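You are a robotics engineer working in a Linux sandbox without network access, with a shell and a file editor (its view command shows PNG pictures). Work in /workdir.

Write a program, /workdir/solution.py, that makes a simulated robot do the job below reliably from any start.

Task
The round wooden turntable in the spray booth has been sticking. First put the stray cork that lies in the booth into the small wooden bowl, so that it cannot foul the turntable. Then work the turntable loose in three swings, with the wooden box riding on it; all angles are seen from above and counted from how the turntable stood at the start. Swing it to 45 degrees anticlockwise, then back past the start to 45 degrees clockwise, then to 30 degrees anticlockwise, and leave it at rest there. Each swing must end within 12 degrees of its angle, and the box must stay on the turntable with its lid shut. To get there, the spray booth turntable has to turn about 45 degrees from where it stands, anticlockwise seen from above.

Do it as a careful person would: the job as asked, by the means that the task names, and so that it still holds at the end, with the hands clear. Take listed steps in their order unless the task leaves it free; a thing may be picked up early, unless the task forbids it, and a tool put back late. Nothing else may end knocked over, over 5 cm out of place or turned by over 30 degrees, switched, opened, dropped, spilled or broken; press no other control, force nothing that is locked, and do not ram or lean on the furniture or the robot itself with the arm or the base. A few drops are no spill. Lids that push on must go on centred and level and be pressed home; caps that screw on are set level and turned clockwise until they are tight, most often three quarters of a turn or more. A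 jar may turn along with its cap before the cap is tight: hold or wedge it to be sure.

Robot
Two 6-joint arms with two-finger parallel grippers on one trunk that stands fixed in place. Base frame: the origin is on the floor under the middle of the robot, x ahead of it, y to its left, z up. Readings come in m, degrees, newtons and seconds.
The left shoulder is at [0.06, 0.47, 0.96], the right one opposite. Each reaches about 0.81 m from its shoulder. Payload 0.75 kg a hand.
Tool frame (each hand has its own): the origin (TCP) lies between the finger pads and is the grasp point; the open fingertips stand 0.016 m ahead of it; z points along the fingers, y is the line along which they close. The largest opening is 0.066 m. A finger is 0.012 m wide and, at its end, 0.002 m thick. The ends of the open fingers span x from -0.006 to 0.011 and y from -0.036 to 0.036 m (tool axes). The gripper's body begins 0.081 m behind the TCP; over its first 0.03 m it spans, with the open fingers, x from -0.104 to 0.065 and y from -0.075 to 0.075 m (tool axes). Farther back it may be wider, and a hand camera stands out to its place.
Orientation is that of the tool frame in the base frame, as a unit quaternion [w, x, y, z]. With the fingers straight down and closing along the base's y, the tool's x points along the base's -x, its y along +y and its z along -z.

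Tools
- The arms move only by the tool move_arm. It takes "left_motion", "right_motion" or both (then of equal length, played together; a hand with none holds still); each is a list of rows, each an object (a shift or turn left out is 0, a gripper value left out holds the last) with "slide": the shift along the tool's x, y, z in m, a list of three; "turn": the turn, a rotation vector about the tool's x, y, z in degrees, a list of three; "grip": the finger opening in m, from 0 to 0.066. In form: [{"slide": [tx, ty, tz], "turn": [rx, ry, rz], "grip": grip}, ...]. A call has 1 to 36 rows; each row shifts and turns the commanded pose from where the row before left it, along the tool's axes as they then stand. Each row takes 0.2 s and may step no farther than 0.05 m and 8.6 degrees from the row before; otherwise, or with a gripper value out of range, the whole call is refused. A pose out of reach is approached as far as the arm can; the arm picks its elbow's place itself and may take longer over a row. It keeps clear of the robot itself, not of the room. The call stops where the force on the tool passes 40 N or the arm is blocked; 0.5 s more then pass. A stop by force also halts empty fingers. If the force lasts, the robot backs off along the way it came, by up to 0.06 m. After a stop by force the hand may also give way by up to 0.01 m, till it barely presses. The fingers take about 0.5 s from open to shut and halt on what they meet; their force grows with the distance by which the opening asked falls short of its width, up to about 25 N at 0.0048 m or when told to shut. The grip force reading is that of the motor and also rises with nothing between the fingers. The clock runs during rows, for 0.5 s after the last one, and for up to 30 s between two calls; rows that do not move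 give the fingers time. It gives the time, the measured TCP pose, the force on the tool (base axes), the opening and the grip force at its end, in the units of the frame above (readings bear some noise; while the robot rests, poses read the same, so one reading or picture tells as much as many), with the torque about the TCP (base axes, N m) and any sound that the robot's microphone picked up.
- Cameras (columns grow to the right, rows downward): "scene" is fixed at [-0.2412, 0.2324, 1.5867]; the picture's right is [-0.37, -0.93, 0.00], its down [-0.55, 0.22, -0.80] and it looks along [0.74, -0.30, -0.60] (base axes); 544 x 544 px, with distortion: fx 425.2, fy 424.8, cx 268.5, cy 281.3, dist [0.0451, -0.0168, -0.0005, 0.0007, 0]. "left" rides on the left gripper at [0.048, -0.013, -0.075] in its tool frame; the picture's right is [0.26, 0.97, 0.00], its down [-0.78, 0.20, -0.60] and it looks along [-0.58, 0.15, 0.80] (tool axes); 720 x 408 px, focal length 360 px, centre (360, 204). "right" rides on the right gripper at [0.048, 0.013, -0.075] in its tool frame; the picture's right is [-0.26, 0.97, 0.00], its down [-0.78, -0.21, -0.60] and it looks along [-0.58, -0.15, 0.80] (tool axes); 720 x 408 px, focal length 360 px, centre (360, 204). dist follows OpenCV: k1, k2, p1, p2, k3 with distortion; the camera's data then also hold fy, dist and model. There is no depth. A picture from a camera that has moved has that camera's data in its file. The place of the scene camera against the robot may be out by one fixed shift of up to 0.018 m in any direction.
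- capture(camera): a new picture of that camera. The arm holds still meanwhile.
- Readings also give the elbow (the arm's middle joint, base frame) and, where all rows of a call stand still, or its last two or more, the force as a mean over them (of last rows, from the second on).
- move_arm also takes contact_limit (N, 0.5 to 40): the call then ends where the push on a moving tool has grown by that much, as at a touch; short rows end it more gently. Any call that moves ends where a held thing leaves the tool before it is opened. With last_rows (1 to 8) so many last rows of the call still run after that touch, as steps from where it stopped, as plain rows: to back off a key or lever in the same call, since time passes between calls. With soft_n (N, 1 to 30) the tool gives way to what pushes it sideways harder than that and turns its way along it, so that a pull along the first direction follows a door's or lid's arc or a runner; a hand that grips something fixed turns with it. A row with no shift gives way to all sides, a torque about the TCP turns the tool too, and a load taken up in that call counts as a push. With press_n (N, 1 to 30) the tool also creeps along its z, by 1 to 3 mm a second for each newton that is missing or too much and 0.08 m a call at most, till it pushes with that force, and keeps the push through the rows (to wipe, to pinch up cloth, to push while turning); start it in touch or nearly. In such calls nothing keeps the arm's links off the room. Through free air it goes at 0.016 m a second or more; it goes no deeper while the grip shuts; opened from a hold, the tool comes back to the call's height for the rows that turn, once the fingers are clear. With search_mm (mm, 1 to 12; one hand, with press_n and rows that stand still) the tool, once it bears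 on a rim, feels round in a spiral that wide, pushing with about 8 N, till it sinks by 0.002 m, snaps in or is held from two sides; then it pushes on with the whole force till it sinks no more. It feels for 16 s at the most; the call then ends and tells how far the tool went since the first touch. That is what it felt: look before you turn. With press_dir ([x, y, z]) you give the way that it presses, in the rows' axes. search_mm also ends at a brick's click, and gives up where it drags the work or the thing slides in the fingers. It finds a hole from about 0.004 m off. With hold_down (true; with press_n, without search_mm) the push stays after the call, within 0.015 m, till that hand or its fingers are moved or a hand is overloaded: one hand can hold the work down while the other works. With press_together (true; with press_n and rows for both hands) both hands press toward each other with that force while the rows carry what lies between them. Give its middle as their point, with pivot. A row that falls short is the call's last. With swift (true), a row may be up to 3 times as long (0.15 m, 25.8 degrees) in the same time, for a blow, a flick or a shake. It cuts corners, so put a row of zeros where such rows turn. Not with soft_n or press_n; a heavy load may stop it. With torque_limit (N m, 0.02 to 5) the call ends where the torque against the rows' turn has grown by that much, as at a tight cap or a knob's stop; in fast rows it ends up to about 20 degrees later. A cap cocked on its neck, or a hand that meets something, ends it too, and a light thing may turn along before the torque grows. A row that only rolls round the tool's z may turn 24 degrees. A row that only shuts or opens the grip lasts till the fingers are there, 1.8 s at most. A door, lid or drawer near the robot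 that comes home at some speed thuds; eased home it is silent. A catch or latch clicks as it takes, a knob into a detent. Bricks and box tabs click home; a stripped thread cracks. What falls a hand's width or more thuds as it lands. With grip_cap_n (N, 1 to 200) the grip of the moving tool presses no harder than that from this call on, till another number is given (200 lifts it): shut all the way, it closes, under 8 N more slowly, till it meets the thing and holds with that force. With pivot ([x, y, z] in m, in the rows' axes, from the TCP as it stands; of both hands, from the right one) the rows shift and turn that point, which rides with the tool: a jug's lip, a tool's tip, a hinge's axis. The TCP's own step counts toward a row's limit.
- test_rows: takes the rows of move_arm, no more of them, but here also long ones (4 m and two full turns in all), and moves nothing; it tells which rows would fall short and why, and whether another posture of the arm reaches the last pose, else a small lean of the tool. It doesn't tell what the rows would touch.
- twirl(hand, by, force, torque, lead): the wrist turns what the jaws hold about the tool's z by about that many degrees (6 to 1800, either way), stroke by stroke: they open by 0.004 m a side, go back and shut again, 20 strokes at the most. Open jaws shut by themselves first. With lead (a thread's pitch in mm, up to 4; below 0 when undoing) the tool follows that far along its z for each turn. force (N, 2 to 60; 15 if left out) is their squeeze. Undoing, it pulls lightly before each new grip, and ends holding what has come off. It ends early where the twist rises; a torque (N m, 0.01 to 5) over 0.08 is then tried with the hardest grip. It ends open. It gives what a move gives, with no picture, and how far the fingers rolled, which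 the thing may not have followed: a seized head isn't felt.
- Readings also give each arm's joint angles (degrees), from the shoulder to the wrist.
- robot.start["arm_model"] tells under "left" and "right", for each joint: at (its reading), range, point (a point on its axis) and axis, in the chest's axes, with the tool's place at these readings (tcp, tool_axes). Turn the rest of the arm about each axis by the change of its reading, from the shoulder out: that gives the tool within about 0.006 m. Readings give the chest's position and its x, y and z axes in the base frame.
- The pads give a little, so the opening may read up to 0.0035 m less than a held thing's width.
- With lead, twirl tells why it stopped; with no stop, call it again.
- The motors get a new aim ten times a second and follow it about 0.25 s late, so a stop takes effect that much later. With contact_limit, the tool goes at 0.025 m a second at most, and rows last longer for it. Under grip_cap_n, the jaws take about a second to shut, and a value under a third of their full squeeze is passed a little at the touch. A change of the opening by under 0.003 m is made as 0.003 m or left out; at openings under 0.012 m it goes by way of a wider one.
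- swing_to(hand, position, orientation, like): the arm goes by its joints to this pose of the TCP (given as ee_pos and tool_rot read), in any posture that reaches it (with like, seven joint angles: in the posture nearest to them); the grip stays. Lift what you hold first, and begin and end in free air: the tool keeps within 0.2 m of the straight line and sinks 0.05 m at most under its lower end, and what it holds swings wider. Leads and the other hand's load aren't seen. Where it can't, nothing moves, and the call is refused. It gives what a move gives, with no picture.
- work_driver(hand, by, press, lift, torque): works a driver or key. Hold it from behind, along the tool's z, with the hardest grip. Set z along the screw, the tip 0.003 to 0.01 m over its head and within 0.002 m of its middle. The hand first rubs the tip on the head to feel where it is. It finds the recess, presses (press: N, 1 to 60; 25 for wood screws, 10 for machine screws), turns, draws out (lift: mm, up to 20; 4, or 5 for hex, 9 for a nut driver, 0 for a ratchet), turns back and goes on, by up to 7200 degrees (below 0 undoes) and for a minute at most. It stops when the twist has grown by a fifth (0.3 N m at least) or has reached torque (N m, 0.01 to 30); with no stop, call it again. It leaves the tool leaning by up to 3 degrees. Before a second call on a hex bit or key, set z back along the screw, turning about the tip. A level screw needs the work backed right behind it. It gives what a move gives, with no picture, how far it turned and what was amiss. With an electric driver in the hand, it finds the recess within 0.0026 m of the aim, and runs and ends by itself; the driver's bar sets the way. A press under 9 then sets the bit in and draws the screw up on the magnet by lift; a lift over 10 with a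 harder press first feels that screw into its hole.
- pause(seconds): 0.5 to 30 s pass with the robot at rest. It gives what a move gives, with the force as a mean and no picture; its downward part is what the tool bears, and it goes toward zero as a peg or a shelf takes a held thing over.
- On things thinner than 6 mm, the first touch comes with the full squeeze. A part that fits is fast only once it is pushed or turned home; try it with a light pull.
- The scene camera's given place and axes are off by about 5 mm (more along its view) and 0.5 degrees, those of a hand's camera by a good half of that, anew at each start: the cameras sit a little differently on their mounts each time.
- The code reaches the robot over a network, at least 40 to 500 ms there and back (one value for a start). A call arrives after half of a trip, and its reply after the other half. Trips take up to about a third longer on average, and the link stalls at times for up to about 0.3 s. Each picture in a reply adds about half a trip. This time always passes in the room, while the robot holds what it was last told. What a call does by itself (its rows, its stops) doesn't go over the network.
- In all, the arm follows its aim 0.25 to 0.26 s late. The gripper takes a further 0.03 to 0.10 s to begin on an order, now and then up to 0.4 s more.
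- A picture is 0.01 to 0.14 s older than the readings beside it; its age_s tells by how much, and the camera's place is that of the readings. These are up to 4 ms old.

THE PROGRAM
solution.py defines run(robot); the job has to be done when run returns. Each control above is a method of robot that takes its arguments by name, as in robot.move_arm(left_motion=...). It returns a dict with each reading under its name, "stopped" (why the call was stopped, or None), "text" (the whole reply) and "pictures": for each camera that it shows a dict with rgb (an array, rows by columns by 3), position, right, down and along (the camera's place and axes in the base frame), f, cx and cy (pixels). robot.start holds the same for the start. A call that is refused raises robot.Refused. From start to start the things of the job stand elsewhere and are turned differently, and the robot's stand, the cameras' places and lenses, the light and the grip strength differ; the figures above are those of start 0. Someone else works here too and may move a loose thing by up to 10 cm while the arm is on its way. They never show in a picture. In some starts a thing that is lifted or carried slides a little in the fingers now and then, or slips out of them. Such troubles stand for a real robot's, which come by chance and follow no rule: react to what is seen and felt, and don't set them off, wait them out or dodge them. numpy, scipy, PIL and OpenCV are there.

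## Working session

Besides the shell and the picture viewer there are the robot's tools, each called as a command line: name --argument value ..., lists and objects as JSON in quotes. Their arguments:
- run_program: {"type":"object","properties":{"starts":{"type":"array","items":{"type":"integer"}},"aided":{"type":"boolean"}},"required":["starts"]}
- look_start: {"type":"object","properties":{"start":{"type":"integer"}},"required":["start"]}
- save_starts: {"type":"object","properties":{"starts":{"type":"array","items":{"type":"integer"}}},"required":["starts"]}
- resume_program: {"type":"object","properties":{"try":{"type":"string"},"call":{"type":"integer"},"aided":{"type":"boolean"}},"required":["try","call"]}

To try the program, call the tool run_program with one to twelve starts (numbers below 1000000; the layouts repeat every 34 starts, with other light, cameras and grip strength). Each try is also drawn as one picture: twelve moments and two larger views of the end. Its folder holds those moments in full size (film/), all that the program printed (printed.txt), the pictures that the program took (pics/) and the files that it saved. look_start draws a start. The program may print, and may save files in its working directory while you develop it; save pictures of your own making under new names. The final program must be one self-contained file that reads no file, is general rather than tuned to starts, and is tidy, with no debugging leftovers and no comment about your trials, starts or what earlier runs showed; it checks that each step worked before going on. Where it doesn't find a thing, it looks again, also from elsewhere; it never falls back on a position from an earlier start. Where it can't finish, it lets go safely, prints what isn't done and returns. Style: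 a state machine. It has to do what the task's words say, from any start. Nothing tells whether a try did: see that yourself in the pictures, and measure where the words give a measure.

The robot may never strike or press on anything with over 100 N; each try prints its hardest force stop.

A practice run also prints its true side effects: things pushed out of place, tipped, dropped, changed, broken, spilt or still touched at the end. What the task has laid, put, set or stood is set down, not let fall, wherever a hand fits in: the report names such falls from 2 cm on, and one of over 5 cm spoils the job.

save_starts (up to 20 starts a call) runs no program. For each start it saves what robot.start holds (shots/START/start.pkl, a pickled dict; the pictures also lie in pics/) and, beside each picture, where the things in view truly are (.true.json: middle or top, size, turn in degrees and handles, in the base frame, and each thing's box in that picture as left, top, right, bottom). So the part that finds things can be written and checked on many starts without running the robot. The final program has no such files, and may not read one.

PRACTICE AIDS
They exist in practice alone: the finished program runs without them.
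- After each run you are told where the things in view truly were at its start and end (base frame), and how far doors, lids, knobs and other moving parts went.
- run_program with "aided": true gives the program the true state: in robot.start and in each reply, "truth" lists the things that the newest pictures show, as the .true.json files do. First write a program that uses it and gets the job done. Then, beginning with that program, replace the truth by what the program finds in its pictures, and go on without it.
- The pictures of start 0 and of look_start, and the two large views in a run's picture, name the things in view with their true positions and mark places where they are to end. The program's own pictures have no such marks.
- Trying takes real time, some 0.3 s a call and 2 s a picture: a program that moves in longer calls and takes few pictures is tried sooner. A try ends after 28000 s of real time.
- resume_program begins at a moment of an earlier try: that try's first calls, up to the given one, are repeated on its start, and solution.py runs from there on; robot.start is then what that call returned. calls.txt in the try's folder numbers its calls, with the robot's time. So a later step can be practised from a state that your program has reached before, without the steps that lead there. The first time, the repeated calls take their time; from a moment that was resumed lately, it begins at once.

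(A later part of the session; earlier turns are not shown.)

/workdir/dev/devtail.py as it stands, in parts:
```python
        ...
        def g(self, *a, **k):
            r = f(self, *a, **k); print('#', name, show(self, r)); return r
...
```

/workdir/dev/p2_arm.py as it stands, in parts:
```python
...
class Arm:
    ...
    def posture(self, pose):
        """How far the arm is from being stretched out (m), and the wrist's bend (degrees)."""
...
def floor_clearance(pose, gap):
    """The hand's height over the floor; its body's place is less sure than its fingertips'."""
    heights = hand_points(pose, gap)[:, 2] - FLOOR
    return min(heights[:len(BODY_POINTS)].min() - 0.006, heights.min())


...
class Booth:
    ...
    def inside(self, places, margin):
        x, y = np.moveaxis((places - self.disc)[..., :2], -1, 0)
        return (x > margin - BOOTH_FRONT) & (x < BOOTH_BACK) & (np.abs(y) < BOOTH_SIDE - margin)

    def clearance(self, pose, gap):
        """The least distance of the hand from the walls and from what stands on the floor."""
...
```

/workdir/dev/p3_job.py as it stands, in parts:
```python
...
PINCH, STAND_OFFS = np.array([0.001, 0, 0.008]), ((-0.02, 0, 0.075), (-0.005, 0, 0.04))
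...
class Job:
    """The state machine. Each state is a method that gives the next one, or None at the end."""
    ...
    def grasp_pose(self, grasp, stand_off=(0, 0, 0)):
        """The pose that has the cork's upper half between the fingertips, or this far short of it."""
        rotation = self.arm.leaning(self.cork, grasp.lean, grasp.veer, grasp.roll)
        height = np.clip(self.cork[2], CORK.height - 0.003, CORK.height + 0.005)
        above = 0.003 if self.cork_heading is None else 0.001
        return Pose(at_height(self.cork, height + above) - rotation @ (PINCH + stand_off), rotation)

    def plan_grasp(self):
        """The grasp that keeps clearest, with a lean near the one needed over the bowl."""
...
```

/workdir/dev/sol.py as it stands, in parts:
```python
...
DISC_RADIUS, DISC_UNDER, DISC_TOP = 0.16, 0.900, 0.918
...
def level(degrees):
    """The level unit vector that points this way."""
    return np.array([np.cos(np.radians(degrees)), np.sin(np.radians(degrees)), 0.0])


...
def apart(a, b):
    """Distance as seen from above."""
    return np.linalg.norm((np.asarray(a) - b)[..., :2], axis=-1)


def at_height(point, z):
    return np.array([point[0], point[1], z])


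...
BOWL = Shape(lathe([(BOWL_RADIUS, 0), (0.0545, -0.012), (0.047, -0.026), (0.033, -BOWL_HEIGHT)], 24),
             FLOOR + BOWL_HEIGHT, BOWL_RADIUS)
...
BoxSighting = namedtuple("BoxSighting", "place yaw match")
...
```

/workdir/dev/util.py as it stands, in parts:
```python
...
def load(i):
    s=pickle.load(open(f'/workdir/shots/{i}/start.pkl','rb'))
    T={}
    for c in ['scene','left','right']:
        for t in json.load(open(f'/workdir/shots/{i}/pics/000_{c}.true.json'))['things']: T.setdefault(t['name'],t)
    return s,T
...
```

```bash
cd /workdir/dev && cat > g1.py <<'E'
import sys,time; from util import *; from sol import *
np.set_printoptions(precision=3,suppress=True,linewidth=200,legacy='1.25')
class R: pass
rng=np.random.default_rng(0)
def job(i):
    s,T=load(i); r=R(); r.start=s; j=Job(r); d=at_height(T['spray booth turntable']['pivot'],DISC_TOP)
    j.booth.disc=d; j.booth.box=BoxSighting(d,0,1); j.booth.bowl=at_height(T['nut bowl']['centre'],BOWL.height); j.cork=np.array(T['bottle cork']['centre']); return j
def show(i,j):
    t0=time.time(); g=j.plan_grasp(); p=j.grasp_pose(g)
    room=min(j.booth.clearance(j.grasp_pose(g,so),g.opening) for so in (*STAND_OFFS,(0,0,0)))
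    print(i,j.cork[:2],'disc gap %.3f bowl gap %.3f reach %.3f'%(apart(j.cork,j.booth.disc)-0.176,apart(j.cork,j.booth.bowl)-0.073,apart(j.cork,j.arm.shoulder)),np.array(g),'room %.3f floor %.3f spare %.3f'%(room,floor_clearance(p,g.opening),j.arm.posture(p)[0]),'%.1fs'%(time.time()-t0))
if __name__=='__main__':
  for i in range(24):
    try: j=job(i)
    except KeyError as e: print(i,'missing',e); continue
    show(i,j)
E
python3 g1.py
```

```text
0 [0.418 0.292] disc gap 0.050 bowl gap 0.265 reach 0.400 [26.     0.     0.     0.066] room 0.049 floor 0.006 spare 0.275 0.3s
1 [0.492 0.167] disc gap 0.039 bowl gap 0.136 reach 0.528 [30.    15.     0.     0.066] room 0.024 floor 0.006 spare 0.163 0.3s
2 [0.58  0.046] disc gap 0.083 bowl gap 0.052 reach 0.671 [34.     0.     0.     0.066] room 0.034 floor 0.006 spare 0.041 0.3s
3 [0.557 0.156] disc gap 0.030 bowl gap 0.085 reach 0.588 [30.    30.     0.     0.066] room 0.021 floor 0.006 spare 0.092 0.3s
4 [0.39  0.247] disc gap 0.074 bowl gap 0.221 reach 0.398 [26.     0.     0.     0.066] room 0.063 floor 0.006 spare 0.276 0.3s
5 [0.375 0.027] disc gap 0.171 bowl gap 0.161 reach 0.543 [30.     0.     0.     0.066] room 0.052 floor 0.006 spare 0.152 0.3s
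6 [0.53 0.06] disc gap 0.044 bowl gap 0.048 reach 0.624 [34.    30.     0.     0.052] room 0.021 floor 0.006 spare 0.069 0.3s
7 [0.394 0.094] disc gap 0.108 bowl gap 0.116 reach 0.503 [30.     0.     0.     0.066] room 0.063 floor 0.006 spare 0.191 0.3s
8 [0.411 0.32 ] disc gap 0.063 bowl gap 0.275 reach 0.382 [26.     0.     0.     0.066] room 0.068 floor 0.006 spare 0.291 0.3s
9 [0.501 0.12 ] disc gap 0.014 bowl gap 0.094 reach 0.563 [   6.       0.    -105.       0.066] room 0.012 floor 0.006 spare 0.048 0.6s
10 [0.384 0.071] disc gap 0.132 bowl gap 0.161 reach 0.514 [30.     0.     0.     0.066] room 0.078 floor 0.006 spare 0.180 0.3s
11 [ 0.623 -0.019] disc gap 0.094 bowl gap 0.096 reach 0.746 [ 54.      0.    -15.      0.052] room 0.013 floor -0.001 spare 0.025 0.3s
12 [0.518 0.073] disc gap 0.071 bowl gap 0.067 reach 0.606 [30.     0.     0.     0.066] room 0.035 floor 0.006 spare 0.091 0.3s
13 [0.447 0.115] disc gap 0.102 bowl gap 0.110 reach 0.525 [30.     0.     0.     0.066] room 0.070 floor 0.006 spare 0.169 0.3s
14 [0.556 0.3  ] disc gap 0.008 bowl gap 0.191 reach 0.524 [30.    15.     0.     0.066] room 0.015 floor 0.006 spare 0.166 0.3s
15 [0.493 0.189] disc gap 0.078 bowl gap 0.137 reach 0.516 [30.     0.     0.     0.066] room 0.061 floor 0.006 spare 0.178 0.3s
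16 [0.379 0.237] disc gap 0.085 bowl gap 0.224 reach 0.395 [26.     0.     0.     0.066] room 0.072 floor 0.006 spare 0.279 0.3s
17 [0.478 0.096] disc gap 0.057 bowl gap 0.108 reach 0.561 [30.    15.     0.     0.066] room 0.021 floor 0.006 spare 0.131 0.3s
18 [0.486 0.167] disc gap 0.068 bowl gap 0.126 reach 0.523 [30.     0.     0.     0.066] room 0.038 floor 0.006 spare 0.172 0.3s
19 [0.638 0.032] disc gap 0.096 bowl gap 0.110 reach 0.725 [46.     0.     0.     0.066] room 0.008 floor 0.005 spare 0.025 0.3s
20 [0.488 0.056] disc gap 0.070 bowl gap 0.035 reach 0.595 [30.     0.     0.     0.066] room 0.026 floor 0.006 spare 0.101 0.3s
21 [0.437 0.046] disc gap 0.149 bowl gap 0.070 reach 0.567 [30.     0.     0.     0.066] room 0.075 floor 0.006 spare 0.128 0.3s
22 [0.427 0.012] disc gap 0.214 bowl gap 0.081 reach 0.587 [30.     0.     0.     0.066] room 0.037 floor 0.006 spare 0.109 0.3s
23 [0.398 0.201] disc gap 0.071 bowl gap 0.182 reach 0.432 [26.     0.     0.     0.066] room 0.050 floor 0.006 spare 0.245 0.3s
```

```bash
cd /workdir/dev && cat > g2.py <<'E'
from g1 import *
n=0;bad=0
for i in range(24):
    j=job(i); c0=j.cork.copy()
    for k in range(8):
        j.cork=c0+rng.uniform(0.05,0.1)*level(rng.uniform(0,360))
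        if apart(j.cork,j.booth.disc)<0.184 or apart(j.cork,j.booth.bowl)<0.081 or apart(j.cork,j.arm.shoulder)>0.75 or not j.booth.inside(j.cork,0.02): continue
        g=j.plan_grasp(); n+=1
        room=min(j.booth.clearance(j.grasp_pose(g,so),g.opening) for so in (*STAND_OFFS,(0,0,0)))
        if room<0.008 or floor_clearance(j.grasp_pose(g),g.opening)<0: bad+=1; show(i,j)
print(n,bad)
E
python3 g2.py; grep plan_grasp ../runs/009_start11/trace.txt
```

```text
2 [ 0.637 -0.002] disc gap 0.096 bowl gap 0.025 reach 0.745 [ 54.    -15.    -15.      0.052] room 0.011 floor -0.001 spare 0.018 0.3s
2 [0.634 0.002] disc gap 0.094 bowl gap 0.026 reach 0.741 [ 54.    -15.    -15.      0.052] room 0.013 floor -0.001 spare 0.023 0.3s
6 [0.587 0.05 ] disc gap 0.031 bowl gap 0.025 reach 0.673 [50.    30.     0.     0.052] room 0.003 floor 0.005 spare 0.060 0.5s
11 [0.666 0.055] disc gap 0.020 bowl gap 0.166 reach 0.734 [ 50.     15.    -15.      0.052] room -0.014 floor -0.000 spare 0.020 0.7s
11 [ 0.554 -0.056] disc gap 0.142 bowl gap 0.021 reach 0.722 [46.     0.     0.     0.066] room -0.002 floor 0.005 spare 0.028 0.4s
19 [0.579 0.113] disc gap 0.012 bowl gap 0.046 reach 0.630 [ 18.      0.    -60.      0.052] room 0.006 floor 0.001 spare 0.025 0.8s
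19 [0.592 0.069] disc gap 0.055 bowl gap 0.058 reach 0.667 [34.    30.     0.     0.066] room 0.007 floor 0.006 spare 0.027 0.3s
19 [0.693 0.089] disc gap 0.059 bowl gap 0.157 reach 0.739 [ 54.     15.    -15.      0.052] room -0.006 floor -0.001 spare 0.024 0.6s
19 [0.622 0.117] disc gap 0.010 bowl gap 0.089 reach 0.664 [ 30.     30.    -75.      0.052] room 0.005 floor -0.004 spare 0.019 1.0s
22 [ 0.497 -0.038] disc gap 0.213 bowl gap 0.011 reach 0.670 [50.    15.     0.     0.052] room 0.005 floor 0.005 spare 0.083 0.4s
115 10
# plan_grasp (array([50,  0,  0]), -0.001, 0.001)
```

run_program --starts '[1,9,11,10,12,13]' --aided true

```text
start 1: the program ran to its end; ended at 143 s after 71 calls; force stops 1, the hardest at 40 N; side effects: none; picture: runs/010_start1/film.png
truly, at the start (base frame, m): bottle cork middle [0.492, 0.167, 0.887], turned 138.0 degrees; nut bowl middle [0.607, -0.007, 0.891], turned 122.0 degrees; spray booth turntable middle [0.69, 0.25, 0.906], turned to 0.0 degrees (shut 0.0, open 360.0); spray booth fan switch middle [0.381, -0.18, 1.156], turned to -0.0 degrees (shut 0.0, open 50.0); keepsake box lid middle [0.688, 0.25, 0.996], turned to -0.0 degrees (shut 0.0, open 100.0); keepsake box middle [0.69, 0.25, 0.954], turned -90.0 degrees
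truly, at the end (base frame, m): bottle cork middle [0.598, -0.02, 0.893], turned 79.0 degrees; nut bowl middle [0.607, -0.007, 0.891], turned 121.0 degrees; spray booth turntable middle [0.69, 0.25, 0.906], turned to 28.3 degrees (shut 0.0, open 360.0); spray booth fan switch middle [0.381, -0.18, 1.156], turned to -0.0 degrees (shut 0.0, open 50.0); keepsake box lid middle [0.688, 0.249, 0.996], turned to -0.0 degrees (shut 0.0, open 100.0); keepsake box middle [0.69, 0.25, 0.954], turned -62.0 degrees; settled paint tin middle [0.47, -0.45, 0.927], turned -90.0 degrees
truly, parts that move: spray booth turntable turns from 0 (shut) to 360 (open) degrees: 0 at the start, -45.6 to 46.2 on the way, 28.3 at the end; spray booth fan switch turns from 0 (shut) to 50 (open) degrees: -0 at the start, -0 to -0 on the way, -0 at the end; keepsake box lid turns from 0 (shut) to 100 (open) degrees: -0 at the start, -0 to -0 on the way, -0 at the end; lacquer spray can button slides from 0 (shut) to 3 (open) mm: -0 at the start, -0 to -0 on the way, -0 at the end
'carry_cork' was stopped: stopped in row 2 (left hand): the force on the tool passed its limit at 40 N (the readings are from after the stop); the com
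'carry_cork' was stopped: stopped in row 2 (left hand): the held thing left the tool; the commanded pose is now the measured one
The cork has left the fingers; looking for it.
The swing to 45 degrees ended at 46.
The swing to -45 degrees ended at -42.
The swing to 30 degrees ended at 30.
Done: the cork is in the bowl and the turntable has made its three swings.

start 9: the program ran to its end; ended at 202 s after 102 calls; force stops 0; side effects: none; picture: runs/010_start9/film.png
truly, at the start (base frame, m): bottle cork middle [0.501, 0.12, 0.887], turned 172.0 degrees; nut bowl middle [0.598, -0.016, 0.891], turned 81.0 degrees; spray booth turntable middle [0.64, 0.25, 0.906], turned to 0.0 degrees (shut 0.0, open 360.0); spray booth fan switch middle [0.331, -0.18, 1.156], turned to -0.0 degrees (shut 0.0, open 50.0); keepsake box lid middle [0.638, 0.25, 0.996], turned to -0.0 degrees (shut 0.0, open 100.0); keepsake box middle [0.64, 0.25, 0.954], turned -90.0 degrees; settled paint tin middle [0.42, -0.45, 0.927], turned -90.0 degrees
truly, at the end (base frame, m): bottle cork middle [0.577, -0.009, 0.897], turned -131.0 degrees; nut bowl middle [0.596, -0.017, 0.891], turned 80.0 degrees; spray booth turntable middle [0.64, 0.25, 0.906], turned to 27.6 degrees (shut 0.0, open 360.0); spray booth fan switch middle [0.331, -0.18, 1.156], turned to -0.0 degrees (shut 0.0, open 50.0); keepsake box lid middle [0.638, 0.249, 0.996], turned to -0.0 degrees (shut 0.0, open 100.0); settled paint tin middle [0.42, -0.45, 0.927], turned -90.0 degrees; keepsake box middle [0.64, 0.25, 0.954], turned -62.0 degrees
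truly, parts that move: spray booth turntable turns from 0 (shut) to 360 (open) degrees: 0 at the start, -40.9 to 42.3 on the way, 27.6 at the end; spray booth fan switch turns from 0 (shut) to 50 (open) degrees: -0 at the start, -0 to -0 on the way, -0 at the end; keepsake box lid turns from 0 (shut) to 100 (open) degrees: -0 at the start, -0 to -0 on the way, -0 at the end; lacquer spray can button slides from 0 (shut) to 3 (open) mm: -0 at the start, -0 to -0 on the way, -0 at the end
The swing to 45 degrees ended at 41.
The swing to -45 degrees ended at -41.
The swing to 30 degrees ended at 26.
Done: the cork is in the bowl and the turntable has made its three swings.

start 11: the program ran to its end; ended at 123 s after 74 calls; force stops 0; side effects: none; picture: runs/010_start11/film.png
truly, at the start (base frame, m): bottle cork middle [0.623, -0.019, 0.887], turned -30.0 degrees; nut bowl middle [0.461, -0.068, 0.891], turned -137.0 degrees; spray booth turntable middle [0.64, 0.25, 0.906], turned to 0.0 degrees (shut 0.0, open 360.0); settled paint tin middle [0.42, -0.45, 0.927], turned -90.0 degrees; resin inlay tile middle [0.43, -0.85, 0.888], turned -82.0 degrees; tin shaker door middle [0.629, -0.454, 1.101], turned to 0.0 degrees (shut 0.0, open 110.0); curing box door middle [0.629, -0.855, 1.066], turned to 0.0 degrees (shut 0.0, open 110.0); curing box start button middle [0.634, -0.828, 0.906], slid to -0.0 (shut 0.0, open 0.004); tin shaker stop button middle [0.634, -0.472, 0.912], slid to -0.0 (shut 0.0, open 0.004); keepsake box lid middle [0.638, 0.25, 0.996], turned to -0.0 degrees (shut 0.0, open 100.0); spray booth fan switch middle [0.331, -0.18, 1.156], turned to -0.0 degrees (shut 0.0, open 50.0); curing box stop button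 middle [0.634, -0.872, 0.906], slid to -0.0 (shut 0.0, open 0.004); keepsake box middle [0.64, 0.25, 0.954], turned -90.0 degrees
truly, at the end (base frame, m): bottle cork middle [0.455, -0.062, 0.894], turned -33.0 degrees; nut bowl middle [0.461, -0.068, 0.891], turned -137.0 degrees; spray booth turntable middle [0.64, 0.25, 0.906], turned to 27.7 degrees (shut 0.0, open 360.0); settled paint tin middle [0.42, -0.45, 0.927], turned -90.0 degrees; resin inlay tile middle [0.43, -0.85, 0.888], turned -82.0 degrees; tin shaker door middle [0.629, -0.454, 1.101], turned to 0.0 degrees (shut 0.0, open 110.0); curing box door middle [0.629, -0.855, 1.066], turned to 0.0 degrees (shut 0.0, open 110.0); keepsake box lid middle [0.638, 0.249, 0.996], turned to -0.0 degrees (shut 0.0, open 100.0); curing box start button middle [0.634, -0.828, 0.906], slid to -0.0 (shut 0.0, open 0.004); tin shaker stop button middle [0.634, -0.472, 0.912], slid to -0.0 (shut 0.0, open 0.004); curing box stop button middle [0.634, -0.872, 0.906], slid to -0.0 (shut 0.0, open 0.004); keepsake box middle [0.64, 0.25, 0.954], turned -62.0 degrees
truly, parts that move: spray booth turntable turns from 0 (shut) to 360 (open) degrees: 0 at the start, -41.4 to 41.9 on the way, 27.7 at the end; tin shaker door turns from 0 (shut) to 110 (open) degrees: 0 at the start, 0 to 0 on the way, 0 at the end; curing box door turns from 0 (shut) to 110 (open) degrees: 0 at the start, 0 to 0 on the way, 0 at the end; curing box start button slides from 0 (shut) to 4 (open) mm: -0 at the start, -0 to -0 on the way, -0 at the end; tin shaker stop button slides from 0 (shut) to 4 (open) mm: -0 at the start, -0 to -0 on the way, -0 at the end; keepsake box lid turns from 0 (shut) to 100 (open) degrees: -0 at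 the start, -0 to -0 on the way, -0 at the end; spray booth fan switch turns from 0 (shut) to 50 (open) degrees: -0 at the start, -0 to -0 on the way, -0 at the end; curing box stop button slides from 0 (shut) to 4 (open) mm: -0 at the start, -0 to -0 on the way, -0 at the end
The swing to 45 degrees ended at 40.
The swing to -45 degrees ended at -41.
The swing to 30 degrees ended at 29.
Done: the cork is in the bowl and the turntable has made its three swings.

start 10: the program ran to its end; ended at 188 s after 125 calls; force stops 0; side effects: none; picture: runs/010_start10/film.png
truly, at the start (base frame, m): bottle cork middle [0.384, 0.071, 0.887], turned 121.0 degrees; nut bowl middle [0.602, -0.015, 0.891], turned -62.0 degrees; spray booth turntable middle [0.59, 0.3, 0.906], turned to 0.0 degrees (shut 0.0, open 360.0); settled paint tin middle [0.37, -0.4, 0.927], turned -90.0 degrees; tin shaker door middle [0.579, -0.404, 1.101], turned to 0.0 degrees (shut 0.0, open 110.0); keepsake box lid middle [0.588, 0.3, 0.996], turned to -0.0 degrees (shut 0.0, open 100.0); spray booth fan switch middle [0.281, -0.13, 1.156], turned to -0.0 degrees (shut 0.0, open 50.0); keepsake box middle [0.59, 0.3, 0.954], turned -90.0 degrees; tin shaker stop button middle [0.584, -0.422, 0.912], slid to -0.0 (shut 0.0, open 0.004); tin shaker start button middle [0.584, -0.378, 0.912], slid to -0.0 (shut 0.0, open 0.004); resin inlay tile middle [0.38, -0.8, 0.888], turned -82.0 degrees; curing box door middle [0.579, -0.805, 1.066], turned to 0.0 degrees (shut 0.0, open 110.0)
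truly, at the end (base frame, m): bottle cork middle [0.613, -0.019, 0.896], turned 123.0 degrees; nut bowl middle [0.6, -0.013, 0.891], turned -62.0 degrees; spray booth turntable middle [0.59, 0.3, 0.906], turned to 25.7 degrees (shut 0.0, open 360.0); settled paint tin middle [0.37, -0.4, 0.927], turned -90.0 degrees; tin shaker door middle [0.579, -0.404, 1.101], turned to 0.0 degrees (shut 0.0, open 110.0); spray booth fan switch middle [0.281, -0.13, 1.156], turned to -0.0 degrees (shut 0.0, open 50.0); keepsake box lid middle [0.588, 0.299, 0.996], turned to -0.0 degrees (shut 0.0, open 100.0); tin shaker stop button middle [0.584, -0.422, 0.912], slid to -0.0 (shut 0.0, open 0.004); tin shaker start button middle [0.584, -0.378, 0.912], slid to -0.0 (shut 0.0, open 0.004); keepsake box middle [0.59, 0.3, 0.954], turned -64.0 degrees; resin inlay tile middle [0.38, -0.8, 0.888], turned -82.0 degrees; curing box door middle [0.579, -0.805, 1.066], turned to 0.0 degrees (shut 0.0, open 110.0)
truly, parts that move: spray booth turntable turns from 0 (shut) to 360 (open) degrees: 0 at the start, -46.7 to 43.5 on the way, 25.7 at the end; tin shaker door turns from 0 (shut) to 110 (open) degrees: 0 at the start, 0 to 0 on the way, 0 at the end; keepsake box lid turns from 0 (shut) to 100 (open) degrees: -0 at the start, -0 to -0 on the way, -0 at the end; spray booth fan switch turns from 0 (shut) to 50 (open) degrees: -0 at the start, -0 to -0 on the way, -0 at the end; tin shaker stop button slides from 0 (shut) to 4 (open) mm: -0 at the start, -0 to -0 on the way, -0 at the end; tin shaker start button slides from 0 (shut) to 4 (open) mm: -0 at the start, -0 to -0 on the way, -0 at the end; curing box door turns from 0 (shut) to 110 (open) degrees: 0 at the start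, 0 to 0 on the way, 0 at the end; lacquer spray can button slides from 0 (shut) to 3 (open) mm: -0 at the start, -0 to -0 on the way, -0 at the end
The swing to 45 degrees ended at 42.
The swing to -45 degrees ended at -42.
The swing to 30 degrees ended at 27.
Done: the cork is in the bowl and the turntable has made its three swings.

start 12: the program ran to its end; ended at 205 s after 126 calls; force stops 0; side effects: none; picture: runs/010_start12/film.png
truly, at the start (base frame, m): bottle cork middle [0.518, 0.073, 0.887], turned -126.0 degrees; nut bowl middle [0.568, -0.058, 0.891], turned 148.0 degrees; spray booth turntable middle [0.69, 0.25, 0.906], turned to 0.0 degrees (shut 0.0, open 360.0); settled paint tin middle [0.47, -0.45, 0.927], turned -90.0 degrees; spray booth fan switch middle [0.381, -0.18, 1.156], turned to -0.0 degrees (shut 0.0, open 50.0); keepsake box lid middle [0.688, 0.25, 0.996], turned to -0.0 degrees (shut 0.0, open 100.0); tin shaker door middle [0.679, -0.454, 1.101], turned to 0.0 degrees (shut 0.0, open 110.0); keepsake box middle [0.69, 0.25, 0.954], turned -90.0 degrees
truly, at the end (base frame, m): bottle cork middle [0.575, -0.064, 0.894], turned -116.0 degrees; nut bowl middle [0.568, -0.058, 0.891], turned 148.0 degrees; spray booth turntable middle [0.69, 0.25, 0.906], turned to 24.6 degrees (shut 0.0, open 360.0); settled paint tin middle [0.47, -0.45, 0.927], turned -90.0 degrees; spray booth fan switch middle [0.381, -0.18, 1.156], turned to -0.0 degrees (shut 0.0, open 50.0); keepsake box lid middle [0.688, 0.249, 0.996], turned to -0.0 degrees (shut 0.0, open 100.0); tin shaker door middle [0.679, -0.454, 1.101], turned to 0.0 degrees (shut 0.0, open 110.0); keepsake box middle [0.69, 0.25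, 0.954], turned -65.0 degrees
truly, parts that move: spray booth turntable turns from 0 (shut) to 360 (open) degrees: 0 at the start, -45.1 to 41.9 on the way, 24.6 at the end; spray booth fan switch turns from 0 (shut) to 50 (open) degrees: -0 at the start, -0 to -0 on the way, -0 at the end; keepsake box lid turns from 0 (shut) to 100 (open) degrees: -0 at the start, -0 to -0 on the way, -0 at the end; tin shaker door turns from 0 (shut) to 110 (open) degrees: 0 at the start, 0 to 0 on the way, 0 at the end; tin shaker start button slides from 0 (shut) to 4 (open) mm: -0 at the start, -0 to -0 on the way, -0 at the end; tin shaker stop button slides from 0 (shut) to 4 (open) mm: -0 at the start, -0 to -0 on the way, -0 at the end; lacquer spray can button slides from 0 (shut) to 3 (open) mm: -0 at the start, -0 to -0 on the way, -0 at the end
The swing to 45 degrees ended at 42.
The swing to -45 degrees ended at -43.
The swing to 30 degrees ended at 26.
Done: the cork is in the bowl and the turntable has made its three swings.

start 13: the program ran to its end; ended at 135 s after 71 calls; force stops 0; side effects: none; picture: runs/010_start13/film.png
truly, at the start (base frame, m): bottle cork middle [0.447, 0.115, 0.887], turned -18.0 degrees; nut bowl middle [0.475, -0.066, 0.891], turned 121.0 degrees; spray booth turntable middle [0.69, 0.25, 0.906], turned to 0.0 degrees (shut 0.0, open 360.0); spray booth fan switch middle [0.381, -0.18, 1.156], turned to -0.0 degrees (shut 0.0, open 50.0); keepsake box lid middle [0.688, 0.25, 0.996], turned to -0.0 degrees (shut 0.0, open 100.0); keepsake box middle [0.69, 0.25, 0.954], turned -90.0 degrees
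truly, at the end (base frame, m): bottle cork middle [0.476, -0.065, 0.894], turned -30.0 degrees; nut bowl middle [0.475, -0.066, 0.891], turned 121.0 degrees; spray booth turntable middle [0.69, 0.25, 0.906], turned to 26.1 degrees (shut 0.0, open 360.0); spray booth fan switch middle [0.381, -0.18, 1.156], turned to -0.0 degrees (shut 0.0, open 50.0); keepsake box lid middle [0.688, 0.249, 0.996], turned to -0.0 degrees (shut 0.0, open 100.0); keepsake box middle [0.69, 0.25, 0.954], turned -64.0 degrees; settled paint tin middle [0.47, -0.45, 0.927], turned -90.0 degrees
truly, parts that move: spray booth turntable turns from 0 (shut) to 360 (open) degrees: 0 at the start, -42.6 to 42.4 on the way, 26.1 at the end; spray booth fan switch turns from 0 (shut) to 50 (open) degrees: -0 at the start, -0 to -0 on the way, -0 at the end; keepsake box lid turns from 0 (shut) to 100 (open) degrees: -0 at the start, -0 to -0 on the way, -0 at the end; lacquer spray can button slides from 0 (shut) to 3 (open) mm: -0 at the start, -0 to -0 on the way, -0 at the end
The swing to 45 degrees ended at 41.
The swing to -45 degrees ended at -43.
The swing to 30 degrees ended at 27.
Done: the cork is in the bowl and the turntable has made its three swings.
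```

```bash
cd /workdir/runs && cat > ../dev/tr.sh <<'E'
#!/bin/bash
# compact trace: run, from-call, to-call
awk -v a=$2 -v b=$3 '/^[0-9]/{n=$1} n>=a&&n<=b' /workdir/runs/$1/trace.txt | sed -e 's/array(//g; s/stopped in row/STOP row/; s/(the readings are.*//; s/(left hand)//; s/  */ /g' | awk '/^# err/{printf " %s",$0; next} {printf "\n%s",$0}' | cut -c1-${4:-210}
echo
E
chmod +x ../dev/tr.sh; ../dev/tr.sh 010_start1 17 50; ../dev/tr.sh 010_start12 17 100
```

```text
17 cap find_cork/survey/look | cork [0.492, 0.167, 0.887] 0 bowl [0.607, -0.007, 0.891] tt 0.0
18 move find_cork/see_cork/look_at/travel [0.4533, 0.1972, 0.9829] F [-14.3, 8.1, -3.8] 0.0659 t 38.9 # err [ 0.1 -2.9 -7.1] of 269 lean 14 spare 0.124
19 cap find_cork/see_cork/look_at/look | cork [0.492, 0.167, 0.887] 0 bowl [0.607, -0.007, 0.891] tt 0.0
# note_cork (True, [0.5001, 0.1568, 0.8866]), None, 'tool', [-0.036 , 0.0054, 0.1085]))
# plan_grasp (Grasp(lean=26.0, veer=15.0, roll=0.0, opening=0.066), 0.024, 0.006)
20 move reach_for_cork/travel [0.4508, 0.176, 0.9565] F [14.6, -11.8, 1.7] 0.0659 t 41.7 # err [0.8 0.5 0.6] of 35 lean 26 spare 0.164
21 cap reach_for_cork/cork_stays/look | cork [0.492, 0.167, 0.887] 0 bowl [0.607, -0.007, 0.891] tt 0.0
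# note_cork (True, [0.5058, 0.1473, 0.8875]), None, 'tool', [-0.0251, -0.0075, 0.089 ]))
22 move reach_for_cork/settle [0.484, 0.1564, 0.9316] F [-14.5, 10.8, -0.3] 0.0659 t 43.8 # err [ 1.2 0.3 -0.3] of 45 lean 26 spare 0.137
23 cap reach_for_cork/cork_stays/look | cork [0.492, 0.167, 0.887] 0 bowl [0.607, -0.007, 0.891] tt 0.0
# note_cork (True, [0.4991, 0.1523, 0.8876]), None, 'tool', [0.0054, 0.0013, 0.0464]))
24 move take_cork/settle [0.4966, 0.1542, 0.8973] F [-14.4, 10.3, 0.3] 0.0659 t 45.9 # err [-0. 1. -0.9] of 36 lean 26 spare 0.136
25 cap take_cork/cork_stays/look | cork [0.492, 0.167, 0.887] 0 bowl [0.607, -0.007, 0.891] tt 0.0
# note_cork (True, [0.496 , 0.1515, 0.8878]), None, 'tool', [ 0.0038, -0.0028, 0.0087]))
26 move take_cork/grip [0.4996, 0.154, 0.8986] F [-9.6, 8.6, -0.3] 0.0246 t 50.7
27 move take_cork/grip [0.4996, 0.1536, 0.8987] F [-10.7, 8.0, 0.2] 0.0244 t 52.2
28 move carry_cork/carry_to/settle [0.4987, 0.1536, 0.9445] F [-2.6, 1.6, -10.3] 0.0244 t 53.8 # err [-0.9 0. -3.1] of 49 lean 26 spare 0.119
29 move carry_cork/carry_to [0.5428, 0.0379, 0.9512] F [-21.1, 18.8, -3.4] 0.0244 t 56.6 # err [-3.2 -0.1 2.7] of 125 lean 30 spare 0.034
30 cap carry_cork/see_bowl_holding/look | cork [0.538, 0.056, 0.94] 5 bowl [0.607, -0.007, 0.891] tt 0.0
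# see_bowl_holding (0.10120461926528797, [ 0.6824, -0.0648, 0.905 ]), [ 0.0038, -0. , 0.0087]))
31 move carry_cork/carry_to [0.6315, -0.0176, 0.9481] F [-24.7, 20.5, -0.6] 0.0244 t 59.3 # err [ 2.2 1.6 -3.8] of 104 lean 58 spare 0.017
32 cap carry_cork/see_bowl_holding/look | cork [0.637, -0.002, 0.928] 33 bowl [0.607, -0.007, 0.891] tt 0.0
# see_bowl_holding (0.08033606717628025, [ 0.6159, -0.0198, 0.9141]), [ 0.0123, -0.0005, 0.0013]))
33 move carry_cork/carry_to/settle [0.6331, -0.0184, 0.9392] F [-17.7, 15.0, -2.9] 0.0242 STOP row 2 : the force on the tool passed its limit at 40 N  # err [ 1.6 -0.8 -16.1] of 7 lean 59 spare 0.019
'carry_cork' was stopped: STOP row 2 : the force on the tool passed its limit at 40 N 
34 move carry_cork/carry_to/settle [0.6334, -0.0176, 0.941] F [-14.2, 12.0, -2.0] 0.0095 STOP row 2 : the held thing left the tool; the commanded pose is now the measured one t 63.2 # err [ 0.3 0.8 -14.5] of 16
'carry_cork' was stopped: STOP row 2 : the held thing left the tool; the commanded pose is now the measured one
The cork has left the fingers; looking for it.
35 move lost_cork/rise [0.5627, 0.0395, 1.0565] F [17.6, -16.9, 1.2] 0.0 t 65.8 # err [-0.9 -2.2 -3.5] of 150 lean 61 spare 0.082
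36 move lost_cork/open_hand/grip [0.5624, 0.0417, 1.0548] F [10.0, -7.8, -3.0] 0.0659 t 67.2
37 move check_cork/see_bowl/look_at/travel [0.5271, 0.0605, 1.0143] F [-22.3, 17.6, -8.3] 0.0659 t 69.1 # err [1.2 0.9 4.3] of 61 lean 29 spare 0.033
38 cap check_cork/see_bowl/look_at/look | cork [0.598, -0.02, 0.893] 96 bowl [0.607, -0.007, 0.891] tt 0.0
# see_bowl (True, [ 0.5964, -0.0051, 0.909 ]))
39 move note_box/update_angle/see_box/look_at/travel [0.414, 0.3477, 1.1962] F [-2.1, -0.4, -11.9] 0.0659 t 74.2 # err [0. 1.1 6.2] of 354 lean 5 spare 0.044
40 cap note_box/update_angle/see_box/look_at/look | cork [0.598, -0.02, 0.893] 96 bowl [0.607, -0.007, 0.891] tt 0.0
# see_box (BoxSighting(place=[0.6963, 0.2408, 0.918 ]), yaw=-4.75, match=0.790453027039944), 'arc', 0.0, 'disc', [0.6973, 0.2478, 0.918 ]))
41 move swing/grip [0.4126, 0.3486, 1.1984] F [-4.3, 1.7, -12.4] 0.0 t 76.1
42 move swing/travel [0.599, 0.3335, 0.9452] F [-14.4, 2.9, -0.7] 0.0 t 80.5 # err [ 2.1 -0.1 -9.8] of 306 lean 24 spare 0.104
43 move swing/travel/settle [0.597, 0.3337, 0.9459] F [15.4, -3.8, -3.8] 0.0 t 81.8 # err [ 0.1 0.1 -9.1] of 10 lean 24 spare 0.104
44 move swing/travel/settle [0.5955, 0.3327, 0.9584] F [19.6, -3.9, -1.5] 0.0 t 83.0 # err [-1.4 -0.9 3.4] of 9 lean 25 spare 0.105
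45 move swing/press_along [0.5974, 0.3328, 0.9412] F [11.0, -1.6, 12.1] 0.0 t 86.2
46 move swing/drag_to/press_along [0.567, 0.2711, 0.9404] F [-7.2, 4.8, 5.6] 0.0 t 88.6
47 move swing/drag_to/press_along [0.564, 0.2396, 0.9399] F [-16.0, 5.8, 11.5] 0.0 t 90.0
48 move measure_swing/update_angle/see_box/look_at/travel/rise [0.567, 0.2391, 1.0438] F [-2.7, 1.8, -9.6] 0.0 t 92.0 # err [ 3. -0.5 -16.2] of 120 lean 28 spare 0.073
49 move measure_swing/update_angle/see_box/look_at/travel [0.4137, 0.3466, 1.1955] F [-2.9, -0.9, -12.2] 0.0 t 95.3 # err [-0.3 0. 5.5] of 237 lean 6 spare 0.045
50 move measure_swing/update_angle/see_box/look_at/open_hand/grip [0.4122, 0.3476, 1.1977] F [-4.1, 1.3, -12.0] 0.0658 t 96.7


17 cap find_cork/survey/look | cork [0.518, 0.073, 0.887] 0 bowl [0.568, -0.058, 0.891] tt 0.0
18 move find_cork/see_cork/look_at/travel [0.4282, 0.1143, 0.9819] F [-13.7, 13.7, -4.2] 0.0659 t 31.3 # err [-1.5 2.7 -8.1] of 296 lean 14 spare 0.093
19 cap find_cork/see_cork/look_at/look | cork [0.518, 0.073, 0.887] 0 bowl [0.568, -0.058, 0.891] tt 0.0
# note_cork (True, [0.5164, 0.0665, 0.8867]), None, 'tool', [-0.0638, 0.0458, 0.1138]))
# plan_grasp (Grasp(lean=26.0, veer=0.0, roll=0.0, opening=0.066), 0.032, 0.006)
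20 move reach_for_cork/travel [0.477, 0.1019, 0.9575] F [3.3, -2.9, 7.1] 0.0659 t 33.3 # err [ 0.7 -0. 1.5] of 56 lean 26 spare 0.105
21 cap reach_for_cork/cork_stays/look | cork [0.528, 0.059, 0.887] 0 bowl [0.568, -0.058, 0.891] tt 0.0
# note_cork (True, [0.5262, 0.0628, 0.8866]), None, 'tool', [-0.0253, 0.0033, 0.0912]))
22 move reach_for_cork/settle [0.5093, 0.0767, 0.9308] F [-18.2, 14.5, -2.8] 0.0659 t 35.0 # err [ 1.7 -2.3 -0.2] of 47 lean 26 spare 0.074
23 cap reach_for_cork/cork_stays/look | cork [0.548, 0.03, 0.887] 0 bowl [0.568, -0.058, 0.891] tt 0.0
# note_cork (True, [0.5513, 0.0292, 0.8867]), None, 'tool', [-0.0373, -0.0082, 0.0672]))
24 move refind_cork/see_cork/look_at/travel [0.4846, 0.0912, 0.9921] F [-20.9, 17.7, -6.6] 0.0659 t 36.9 # err [0.3 2. 2.1] of 65 lean 15 spare 0.042
25 cap refind_cork/see_cork/look_at/look | cork [0.548, 0.03, 0.887] 0 bowl [0.568, -0.058, 0.891] tt 0.0
# note_cork (True, [0.5459, 0.0249, 0.8868]), None, 'tool', [-0.0586, 0.0082, 0.1254]))
# plan_grasp (Grasp(lean=30.0, veer=-15.0, roll=0.0, opening=0.066), 0.021, 0.006)
26 move reach_for_cork/travel [0.514, 0.0752, 0.946] F [8.3, -7.0, 5.5] 0.0659 t 38.9 # err [-0.7 1.4 -6.2] of 53 lean 29 spare 0.071
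27 move reach_for_cork/travel/settle [0.5132, 0.0746, 0.9445] F [9.7, -8.4, -3.3] 0.0659 t 40.0 # err [-1.5 0.8 -7.7] of 6 lean 29 spare 0.073
28 move reach_for_cork/travel/settle [0.5146, 0.0728, 0.9541] F [-2.0, 2.8, -9.8] 0.0659 t 41.0 # err [-0.1 -1. 1.9] of 8 lean 30 spare 0.071
29 cap reach_for_cork/cork_stays/look | cork [0.548, 0.03, 0.887] 0 bowl [0.568, -0.058, 0.891] tt 0.0
# note_cork (True, [0.5526, 0.0264, 0.8873]), None, 'tool', [-0.0178, 0.0069, 0.0878]))
30 move reach_for_cork/settle [0.5369, 0.0483, 0.9399] F [-21.4, 16.8, -4.2] 0.0659 t 42.7 # err [-0.7 -1.1 10.1] of 41 lean 31 spare 0.047
31 move reach_for_cork/settle [0.5385, 0.0483, 0.9296] F [-18.4, 15.9, -2.8] 0.0659 t 43.7 # err [ 0.9 -1.1 -0.2] of 10 lean 30 spare 0.045
32 cap reach_for_cork/cork_stays/look | cork [0.548, 0.03, 0.887] 0 bowl [0.568, -0.058, 0.891] tt 0.0
# note_cork (True, [0.5525, 0.0286, 0.8878]), None, 'tool', [0. , 0.0008, 0.0483]))
33 move take_cork/settle [0.5518, 0.0324, 0.8977] F [-24.1, 20.6, -2.4] 0.0659 t 45.6 # err [ 1. 1.2 -0.5] of 38 lean 30 spare 0.031
34 cap take_cork/cork_stays/look | cork [0.548, 0.03, 0.887] 0 bowl [0.568, -0.058, 0.891] tt 0.0
# note_cork (True, [0.5534, 0.03 , 0.8885]), None, 'tool', [0.0021, 0. , 0.0094]))
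35 move take_cork/grip [0.553, 0.0308, 0.8984] F [-11.2, 8.7, -0.7] 0.0288 t 49.3
36 move take_cork/grip [0.553, 0.0308, 0.8983] F [-11.0, 9.7, 0.0] 0.0282 t 50.1
37 move carry_cork/carry_to/settle [0.5513, 0.0323, 0.9391] F [21.0, -18.9, -0.6] 0.0282 t 51.5 # err [-1.7 1.5 -8.2] of 49 lean 34 spare 0.038
38 move carry_cork/carry_to/settle [0.5521, 0.0311, 0.9476] F [-4.1, 3.5, -8.7] 0.0282 t 52.5 # err [-0.9 0.3 0.3] of 9 lean 35 spare 0.035
39 move carry_cork/carry_to [0.517, -0.0132, 0.9604] F [15.7, -16.1, 4.5] 0.0282 t 54.1 # err [ 0.7 -2.7 12.4] of 55 lean 35 spare 0.031
40 move carry_cork/carry_to/settle [0.5173, -0.0104, 0.9527] F [3.9, -5.8, 6.9] 0.0282 t 55.1 # err [1. 0.1 4.7] of 13 lean 34 spare 0.033
41 cap carry_cork/see_bowl_holding/look | cork [0.513, -0.012, 0.942] 5 bowl [0.568, -0.058, 0.891] tt 0.0
# see_bowl_holding (None, [ 0.5645, -0.0613, 0.909 ]), [0.0049, 0.0002, 0.0085]))
42 move carry_cork/carry_to [0.5378, -0.0326, 0.9434] F [-10.6, 11.8, 0.7] 0.0282 t 56.5 # err [ 0.8 -0.3 -7.3] of 30 lean 42 spare 0.031
43 cap carry_cork/see_bowl_holding/look | cork [0.534, -0.036, 0.933] 13 bowl [0.568, -0.058, 0.891] tt 0.0
# see_bowl_holding (0.009438040772139942, [ 0.5713, -0.0547, 0.9102]), [0.0043, 0.0007, 0.0082]))
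# plan_release ([ 0.5711, -0.0555, 0.9142]), 50, 'drop', 0.006)
44 move set_down_cork/settle [0.5692, -0.0543, 0.948] F [-22.2, 22.9, -1.0] 0.0282 t 58.1 # err [-1.9 1.2 -3.2] of 41 lean 52 spare 0.021
45 cap set_down_cork/see_bowl_holding/look | cork [0.565, -0.06, 0.937] 22 bowl [0.568, -0.058, 0.891] tt 0.0
# see_bowl_holding (0.003057037811629529, [ 0.5738, -0.0529, 0.9101]), [0.0072, 0.0001, 0.0057]))
# plan_release ([ 0.5739, -0.0531, 0.9147]), 50, 'drop', 0.006)
46 move set_down_cork/settle [0.5754, -0.0533, 0.9288] F [-25.4, 24.2, -3.5] 0.0282 t 59.6 # err [ 1.5 -0.2 0.1] of 20 lean 50 spare 0.016
47 move set_down_cork/settle [0.5751, -0.0531, 0.9144] F [13.2, -11.0, 3.5] 0.0282 t 60.8 # err [ 1.2 -0. -0.3] of 14 lean 50 spare 0.019
48 move set_down_cork/let_go/grip [0.5749, -0.0528, 0.9122] F [16.9, -15.8, 2.4] 0.0374 t 62.2
49 move set_down_cork/let_go [0.574, -0.0526, 0.9442] F [19.8, -20.1, -1.4] 0.0374 t 63.8 # err [-0.9 0.2 -8. ] of 40 lean 53 spare 0.023
50 move check_cork/see_bowl/look_at/travel/rise [0.5124, 0.0036, 1.0682] F [17.9, -18.6, 3.5] 0.0374 t 66.2 # err [-5.6 -0.7 8.2] of 141 lean 54 spare 0.067
51 move check_cork/see_bowl/look_at/travel [0.4927, 0.0365, 1.0572] F [-21.6, 18.8, -11.3] 0.0374 t 67.8 # err [3. 3.8 2.2] of 39 lean 33 spare 0.034
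52 move check_cork/see_bowl/look_at/travel [0.4889, 0.0299, 1.008] F [-22.0, 21.9, -10.2] 0.0374 t 69.2 # err [-0.8 -2.8 -2. ] of 47 lean 25 spare 0.028
53 move check_cork/see_bowl/look_at/open_hand/grip [0.4887, 0.0295, 1.008] F [-22.7, 21.1, -9.2] 0.0659 t 70.2
54 cap check_cork/see_bowl/look_at/look | cork [0.575, -0.064, 0.894] 0 bowl [0.568, -0.058, 0.891] tt 0.0
# see_bowl (True, [ 0.5639, -0.0616, 0.909 ]))
55 move note_box/update_angle/see_box/look_at/travel [0.4054, 0.349, 1.1907] F [-1.6, -0.9, -10.5] 0.0659 t 75.1 # err [0.7 4.9 0.7] of 373 lean 6 spare 0.055
56 cap note_box/update_angle/see_box/look_at/look | cork [0.575, -0.064, 0.894] 0 bowl [0.568, -0.058, 0.891] tt 0.0
# see_box (BoxSighting(place=[0.6855, 0.2462, 0.918 ]), yaw=-2.25, match=0.8097121822313111), 'arc', 0.0, 'disc', [0.6865, 0.2412, 0.918 ]))
57 move swing/grip [0.4046, 0.3512, 1.1941] F [0.6, -1.6, -5.1] 0.0 t 76.5
58 move swing/travel [0.5845, 0.3241, 0.9477] F [-18.1, 4.6, -2.1] 0.0 t 80.6 # err [-3.1 -4.5 -7.3] of 302 lean 24 spare 0.113
59 move swing/travel/settle [0.5885, 0.3286, 0.9516] F [-3.1, 0.0, -5.9] 0.0 t 81.5 # err [ 0.9 -0. -3.4] of 9 lean 25 spare 0.111
60 move swing/press_along [0.5954, 0.3289, 0.9358] F [8.2, -2.4, 10.8] 0.0 t 84.5
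61 move swing/drag_to/press_along [0.564, 0.2739, 0.9362] F [11.4, -2.6, 12.8] 0.0 t 86.5
62 move swing/drag_to/press_along [0.5524, 0.2468, 0.9362] F [-8.8, 6.5, 6.7] 0.0 t 87.7
63 move measure_swing/update_angle/see_box/look_at/travel/rise [0.5515, 0.2411, 1.0505] F [-8.8, 5.6, -8.3] 0.0 t 89.5 # err [-0.9 -5.7 -9.5] of 124 lean 24 spare 0.070
64 move measure_swing/update_angle/see_box/look_at/travel [0.4009, 0.3451, 1.1919] F [-0.6, -0.8, -10.0] 0.0 t 92.7 # err [-3.8 1. 1.9] of 227 lean 6 spare 0.055
65 move measure_swing/update_angle/see_box/look_at/open_hand/grip [0.3996, 0.3469, 1.1948] F [-3.5, 0.9, -12.3] 0.0659 t 93.9
66 cap measure_swing/update_angle/see_box/look_at/look | cork [0.575, -0.064, 0.894] 0 bowl [0.568, -0.058, 0.891] tt 39.6
# see_box (BoxSighting(place=[0.6855, 0.2442, 0.918 ]), yaw=36.0, match=0.8272011214606508), 'arc', 41.5221909887546, 'disc', [0.6865, 0.2412, 0.918 ]))
67 move swing/grip [0.3991, 0.3467, 1.1953] F [-0.4, -0.9, -6.3] 0.0 t 95.3
68 move swing/travel [0.5661, 0.2875, 0.9481] F [-1.7, -0.3, 3.3] 0.0 t 99.1 # err [ 2.1 -3. -6.9] of 297 lean 24 spare 0.119
69 move swing/travel/settle [0.5653, 0.2889, 0.9459] F [18.4, -7.7, -0.9] 0.0 t 100.1 # err [ 1.3 -1.6 -9.1] of 8 lean 24 spare 0.121
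70 move swing/travel/settle [0.5634, 0.2931, 0.9568] F [14.3, -7.0, -2.4] 0.0 t 101.1 # err [-0.6 2.6 1.8] of 9 lean 25 spare 0.122
71 move swing/press_along [0.564, 0.293, 0.937] F [3.5, -1.3, 6.4] 0.0 t 104.1
72 move swing/drag_to/press_along [0.5618, 0.2877, 0.9362] F [-14.1, 6.6, 1.8] 0.0 t 104.9
73 move measure_swing/update_angle/see_box/look_at/travel/rise [0.5646, 0.2852, 1.057] F [-1.9, 1.4, -9.4] 0.0 t 106.7 # err [ 2.8 -2.5 -3. ] of 124 lean 26 spare 0.076
74 move measure_swing/update_angle/see_box/look_at/travel [0.4042, 0.3473, 1.1953] F [-1.8, -0.5, -10.7] 0.0 t 109.7 # err [-0.5 3.2 5.3] of 216 lean 6 spare 0.051
75 move measure_swing/update_angle/see_box/look_at/open_hand/grip [0.4029, 0.3484, 1.1969] F [-1.8, 1.3, -10.7] 0.0656 t 110.9
76 cap measure_swing/update_angle/see_box/look_at/look | cork [0.575, -0.064, 0.894] 0 bowl [0.568, -0.058, 0.891] tt 41.9
# see_box (BoxSighting(place=[0.6875, 0.2462, 0.918 ]), yaw=38.5, match=0.8133485740518781), 'arc', 2.4713582101574616, 'disc', [0.6865, 0.2412, 0.918 ]))
The swing to 45 degrees ended at 42.
77 move swing/grip [0.4028, 0.3484, 1.1987] F [-4.7, 2.1, -12.6] 0.0 t 112.3
78 move swing/travel [0.5636, 0.1894, 0.943] F [-18.5, 10.8, -3.3] 0.0 t 116.5 # err [ -0.8 -1.7 -12. ] of 332 lean 24 spare 0.085
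79 move swing/travel/settle [0.5642, 0.1904, 0.9452] F [-4.0, 1.1, -9.3] 0.0 t 117.5 # err [-0.2 -0.7 -9.8] of 12 lean 24 spare 0.083
80 move swing/travel/settle [0.5653, 0.1915, 0.9588] F [-0.8, -0.8, -8.6] 0.0 t 118.5 # err [0.9 0.4 3.8] of 10 lean 25 spare 0.081
81 move swing/press_along [0.5685, 0.1897, 0.9447] F [7.6, -3.8, 4.9] 0.0 t 121.5
82 move swing/drag_to/press_along [0.6005, 0.3446, 0.9357] F [-15.3, 4.4, 9.4] 0.0 t 125.2
83 move swing/drag_to/press_along [0.6249, 0.3596, 0.9355] F [-18.3, 5.7, 10.9] 0.0 t 126.4
84 move measure_swing/update_angle/see_box/look_at/travel/rise [0.6264, 0.3547, 1.0429] F [-2.0, 0.3, -9.3] 0.0 t 128.2 # err [ 1.5 -4.9 -17.1] of 124 lean 33 spare 0.073
85 move measure_swing/update_angle/see_box/look_at/travel [0.4019, 0.3482, 1.1934] F [-0.1, 1.1, -9.7] 0.0 t 131.8 # err [-2.8 4.1 3.4] of 266 lean 6 spare 0.055
86 move measure_swing/update_angle/see_box/look_at/open_hand/grip [0.4003, 0.3483, 1.1955] F [0.5, 0.3, -6.2] 0.0659 t 133.0
87 cap measure_swing/update_angle/see_box/look_at/look | cork [0.575, -0.064, 0.894] 0 bowl [0.568, -0.058, 0.891] tt -38.5
# see_box (BoxSighting(place=[0.6835, 0.2462, 0.918 ]), yaw=-40.0, match=0.8776719264504678), 'arc', -86.097272842894, 'disc', [0.6865, 0.2412, 0.918 ]))
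88 move swing/grip [0.4002, 0.3482, 1.196] F [-3.5, 1.1, -10.5] 0.0 t 134.4
89 move swing/travel [0.5572, 0.2788, 0.9444] F [-15.8, 6.8, -1.1] 0.0 t 138.2 # err [ -3. -0.8 -10.6] of 297 lean 24 spare 0.123
90 move swing/travel/settle [0.5625, 0.2781, 0.9505] F [-5.4, 1.6, -7.8] 0.0 t 139.2 # err [ 2.3 -1.5 -4.5] of 11 lean 25 spare 0.120
91 move swing/press_along [0.5687, 0.2762, 0.936] F [8.3, -3.6, 11.9] 0.0 t 142.2
92 move swing/drag_to/press_along [0.5687, 0.291, 0.9359] F [5.3, -2.2, 6.9] 0.0 t 143.1
93 move measure_swing/update_angle/see_box/look_at/travel/rise [0.5703, 0.2922, 1.0569] F [-5.2, 1.4, -9.2] 0.0 t 144.9 # err [ 1.6 1.2 -3.1] of 124 lean 26 spare 0.074
94 move measure_swing/update_angle/see_box/look_at/travel [0.4038, 0.3475, 1.1941] F [-1.4, 1.7, -11.1] 0.0 t 147.9 # err [-0.9 3.4 4.1] of 219 lean 5 spare 0.051
95 move measure_swing/update_angle/see_box/look_at/open_hand/grip [0.4025, 0.3473, 1.1955] F [0.2, 0.6, -7.3] 0.0659 t 149.1
96 cap measure_swing/update_angle/see_box/look_at/look | cork [0.575, -0.064, 0.894] 0 bowl [0.568, -0.058, 0.891] tt -45.1
# see_box (BoxSighting(place=[0.6815, 0.2462, 0.918 ]), yaw=-46.5, match=0.8247209682005392), 'arc', -6.369321186445347, 'disc', [0.6865, 0.2412, 0.918 ]))
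The swing to -45 degrees ended at -43.
97 move swing/grip [0.4019, 0.3473, 1.1968] F [-5.2, 1.6, -12.5] 0.0 t 150.5
98 move swing/travel [0.612, 0.3481, 0.9447] F [-20.6, 5.4, -2.8] 0.0 t 154.7 # err [ -0. -2.1 -10.3] of 320 lean 24 spare 0.095
99 move swing/travel/settle [0.6127, 0.3505, 0.9457] F [1.5, -0.5, -7.4] 0.0 t 155.7 # err [ 0.7 0.3 -9.3] of 11 lean 24 spare 0.094
100 move swing/travel/settle [0.6119, 0.3502, 0.9603] F [3.4, 0.3, -7.3] 0.0 t 156.7 # err [-0.1 -0. 5.3] of 9 lean 25 spare 0.093
```

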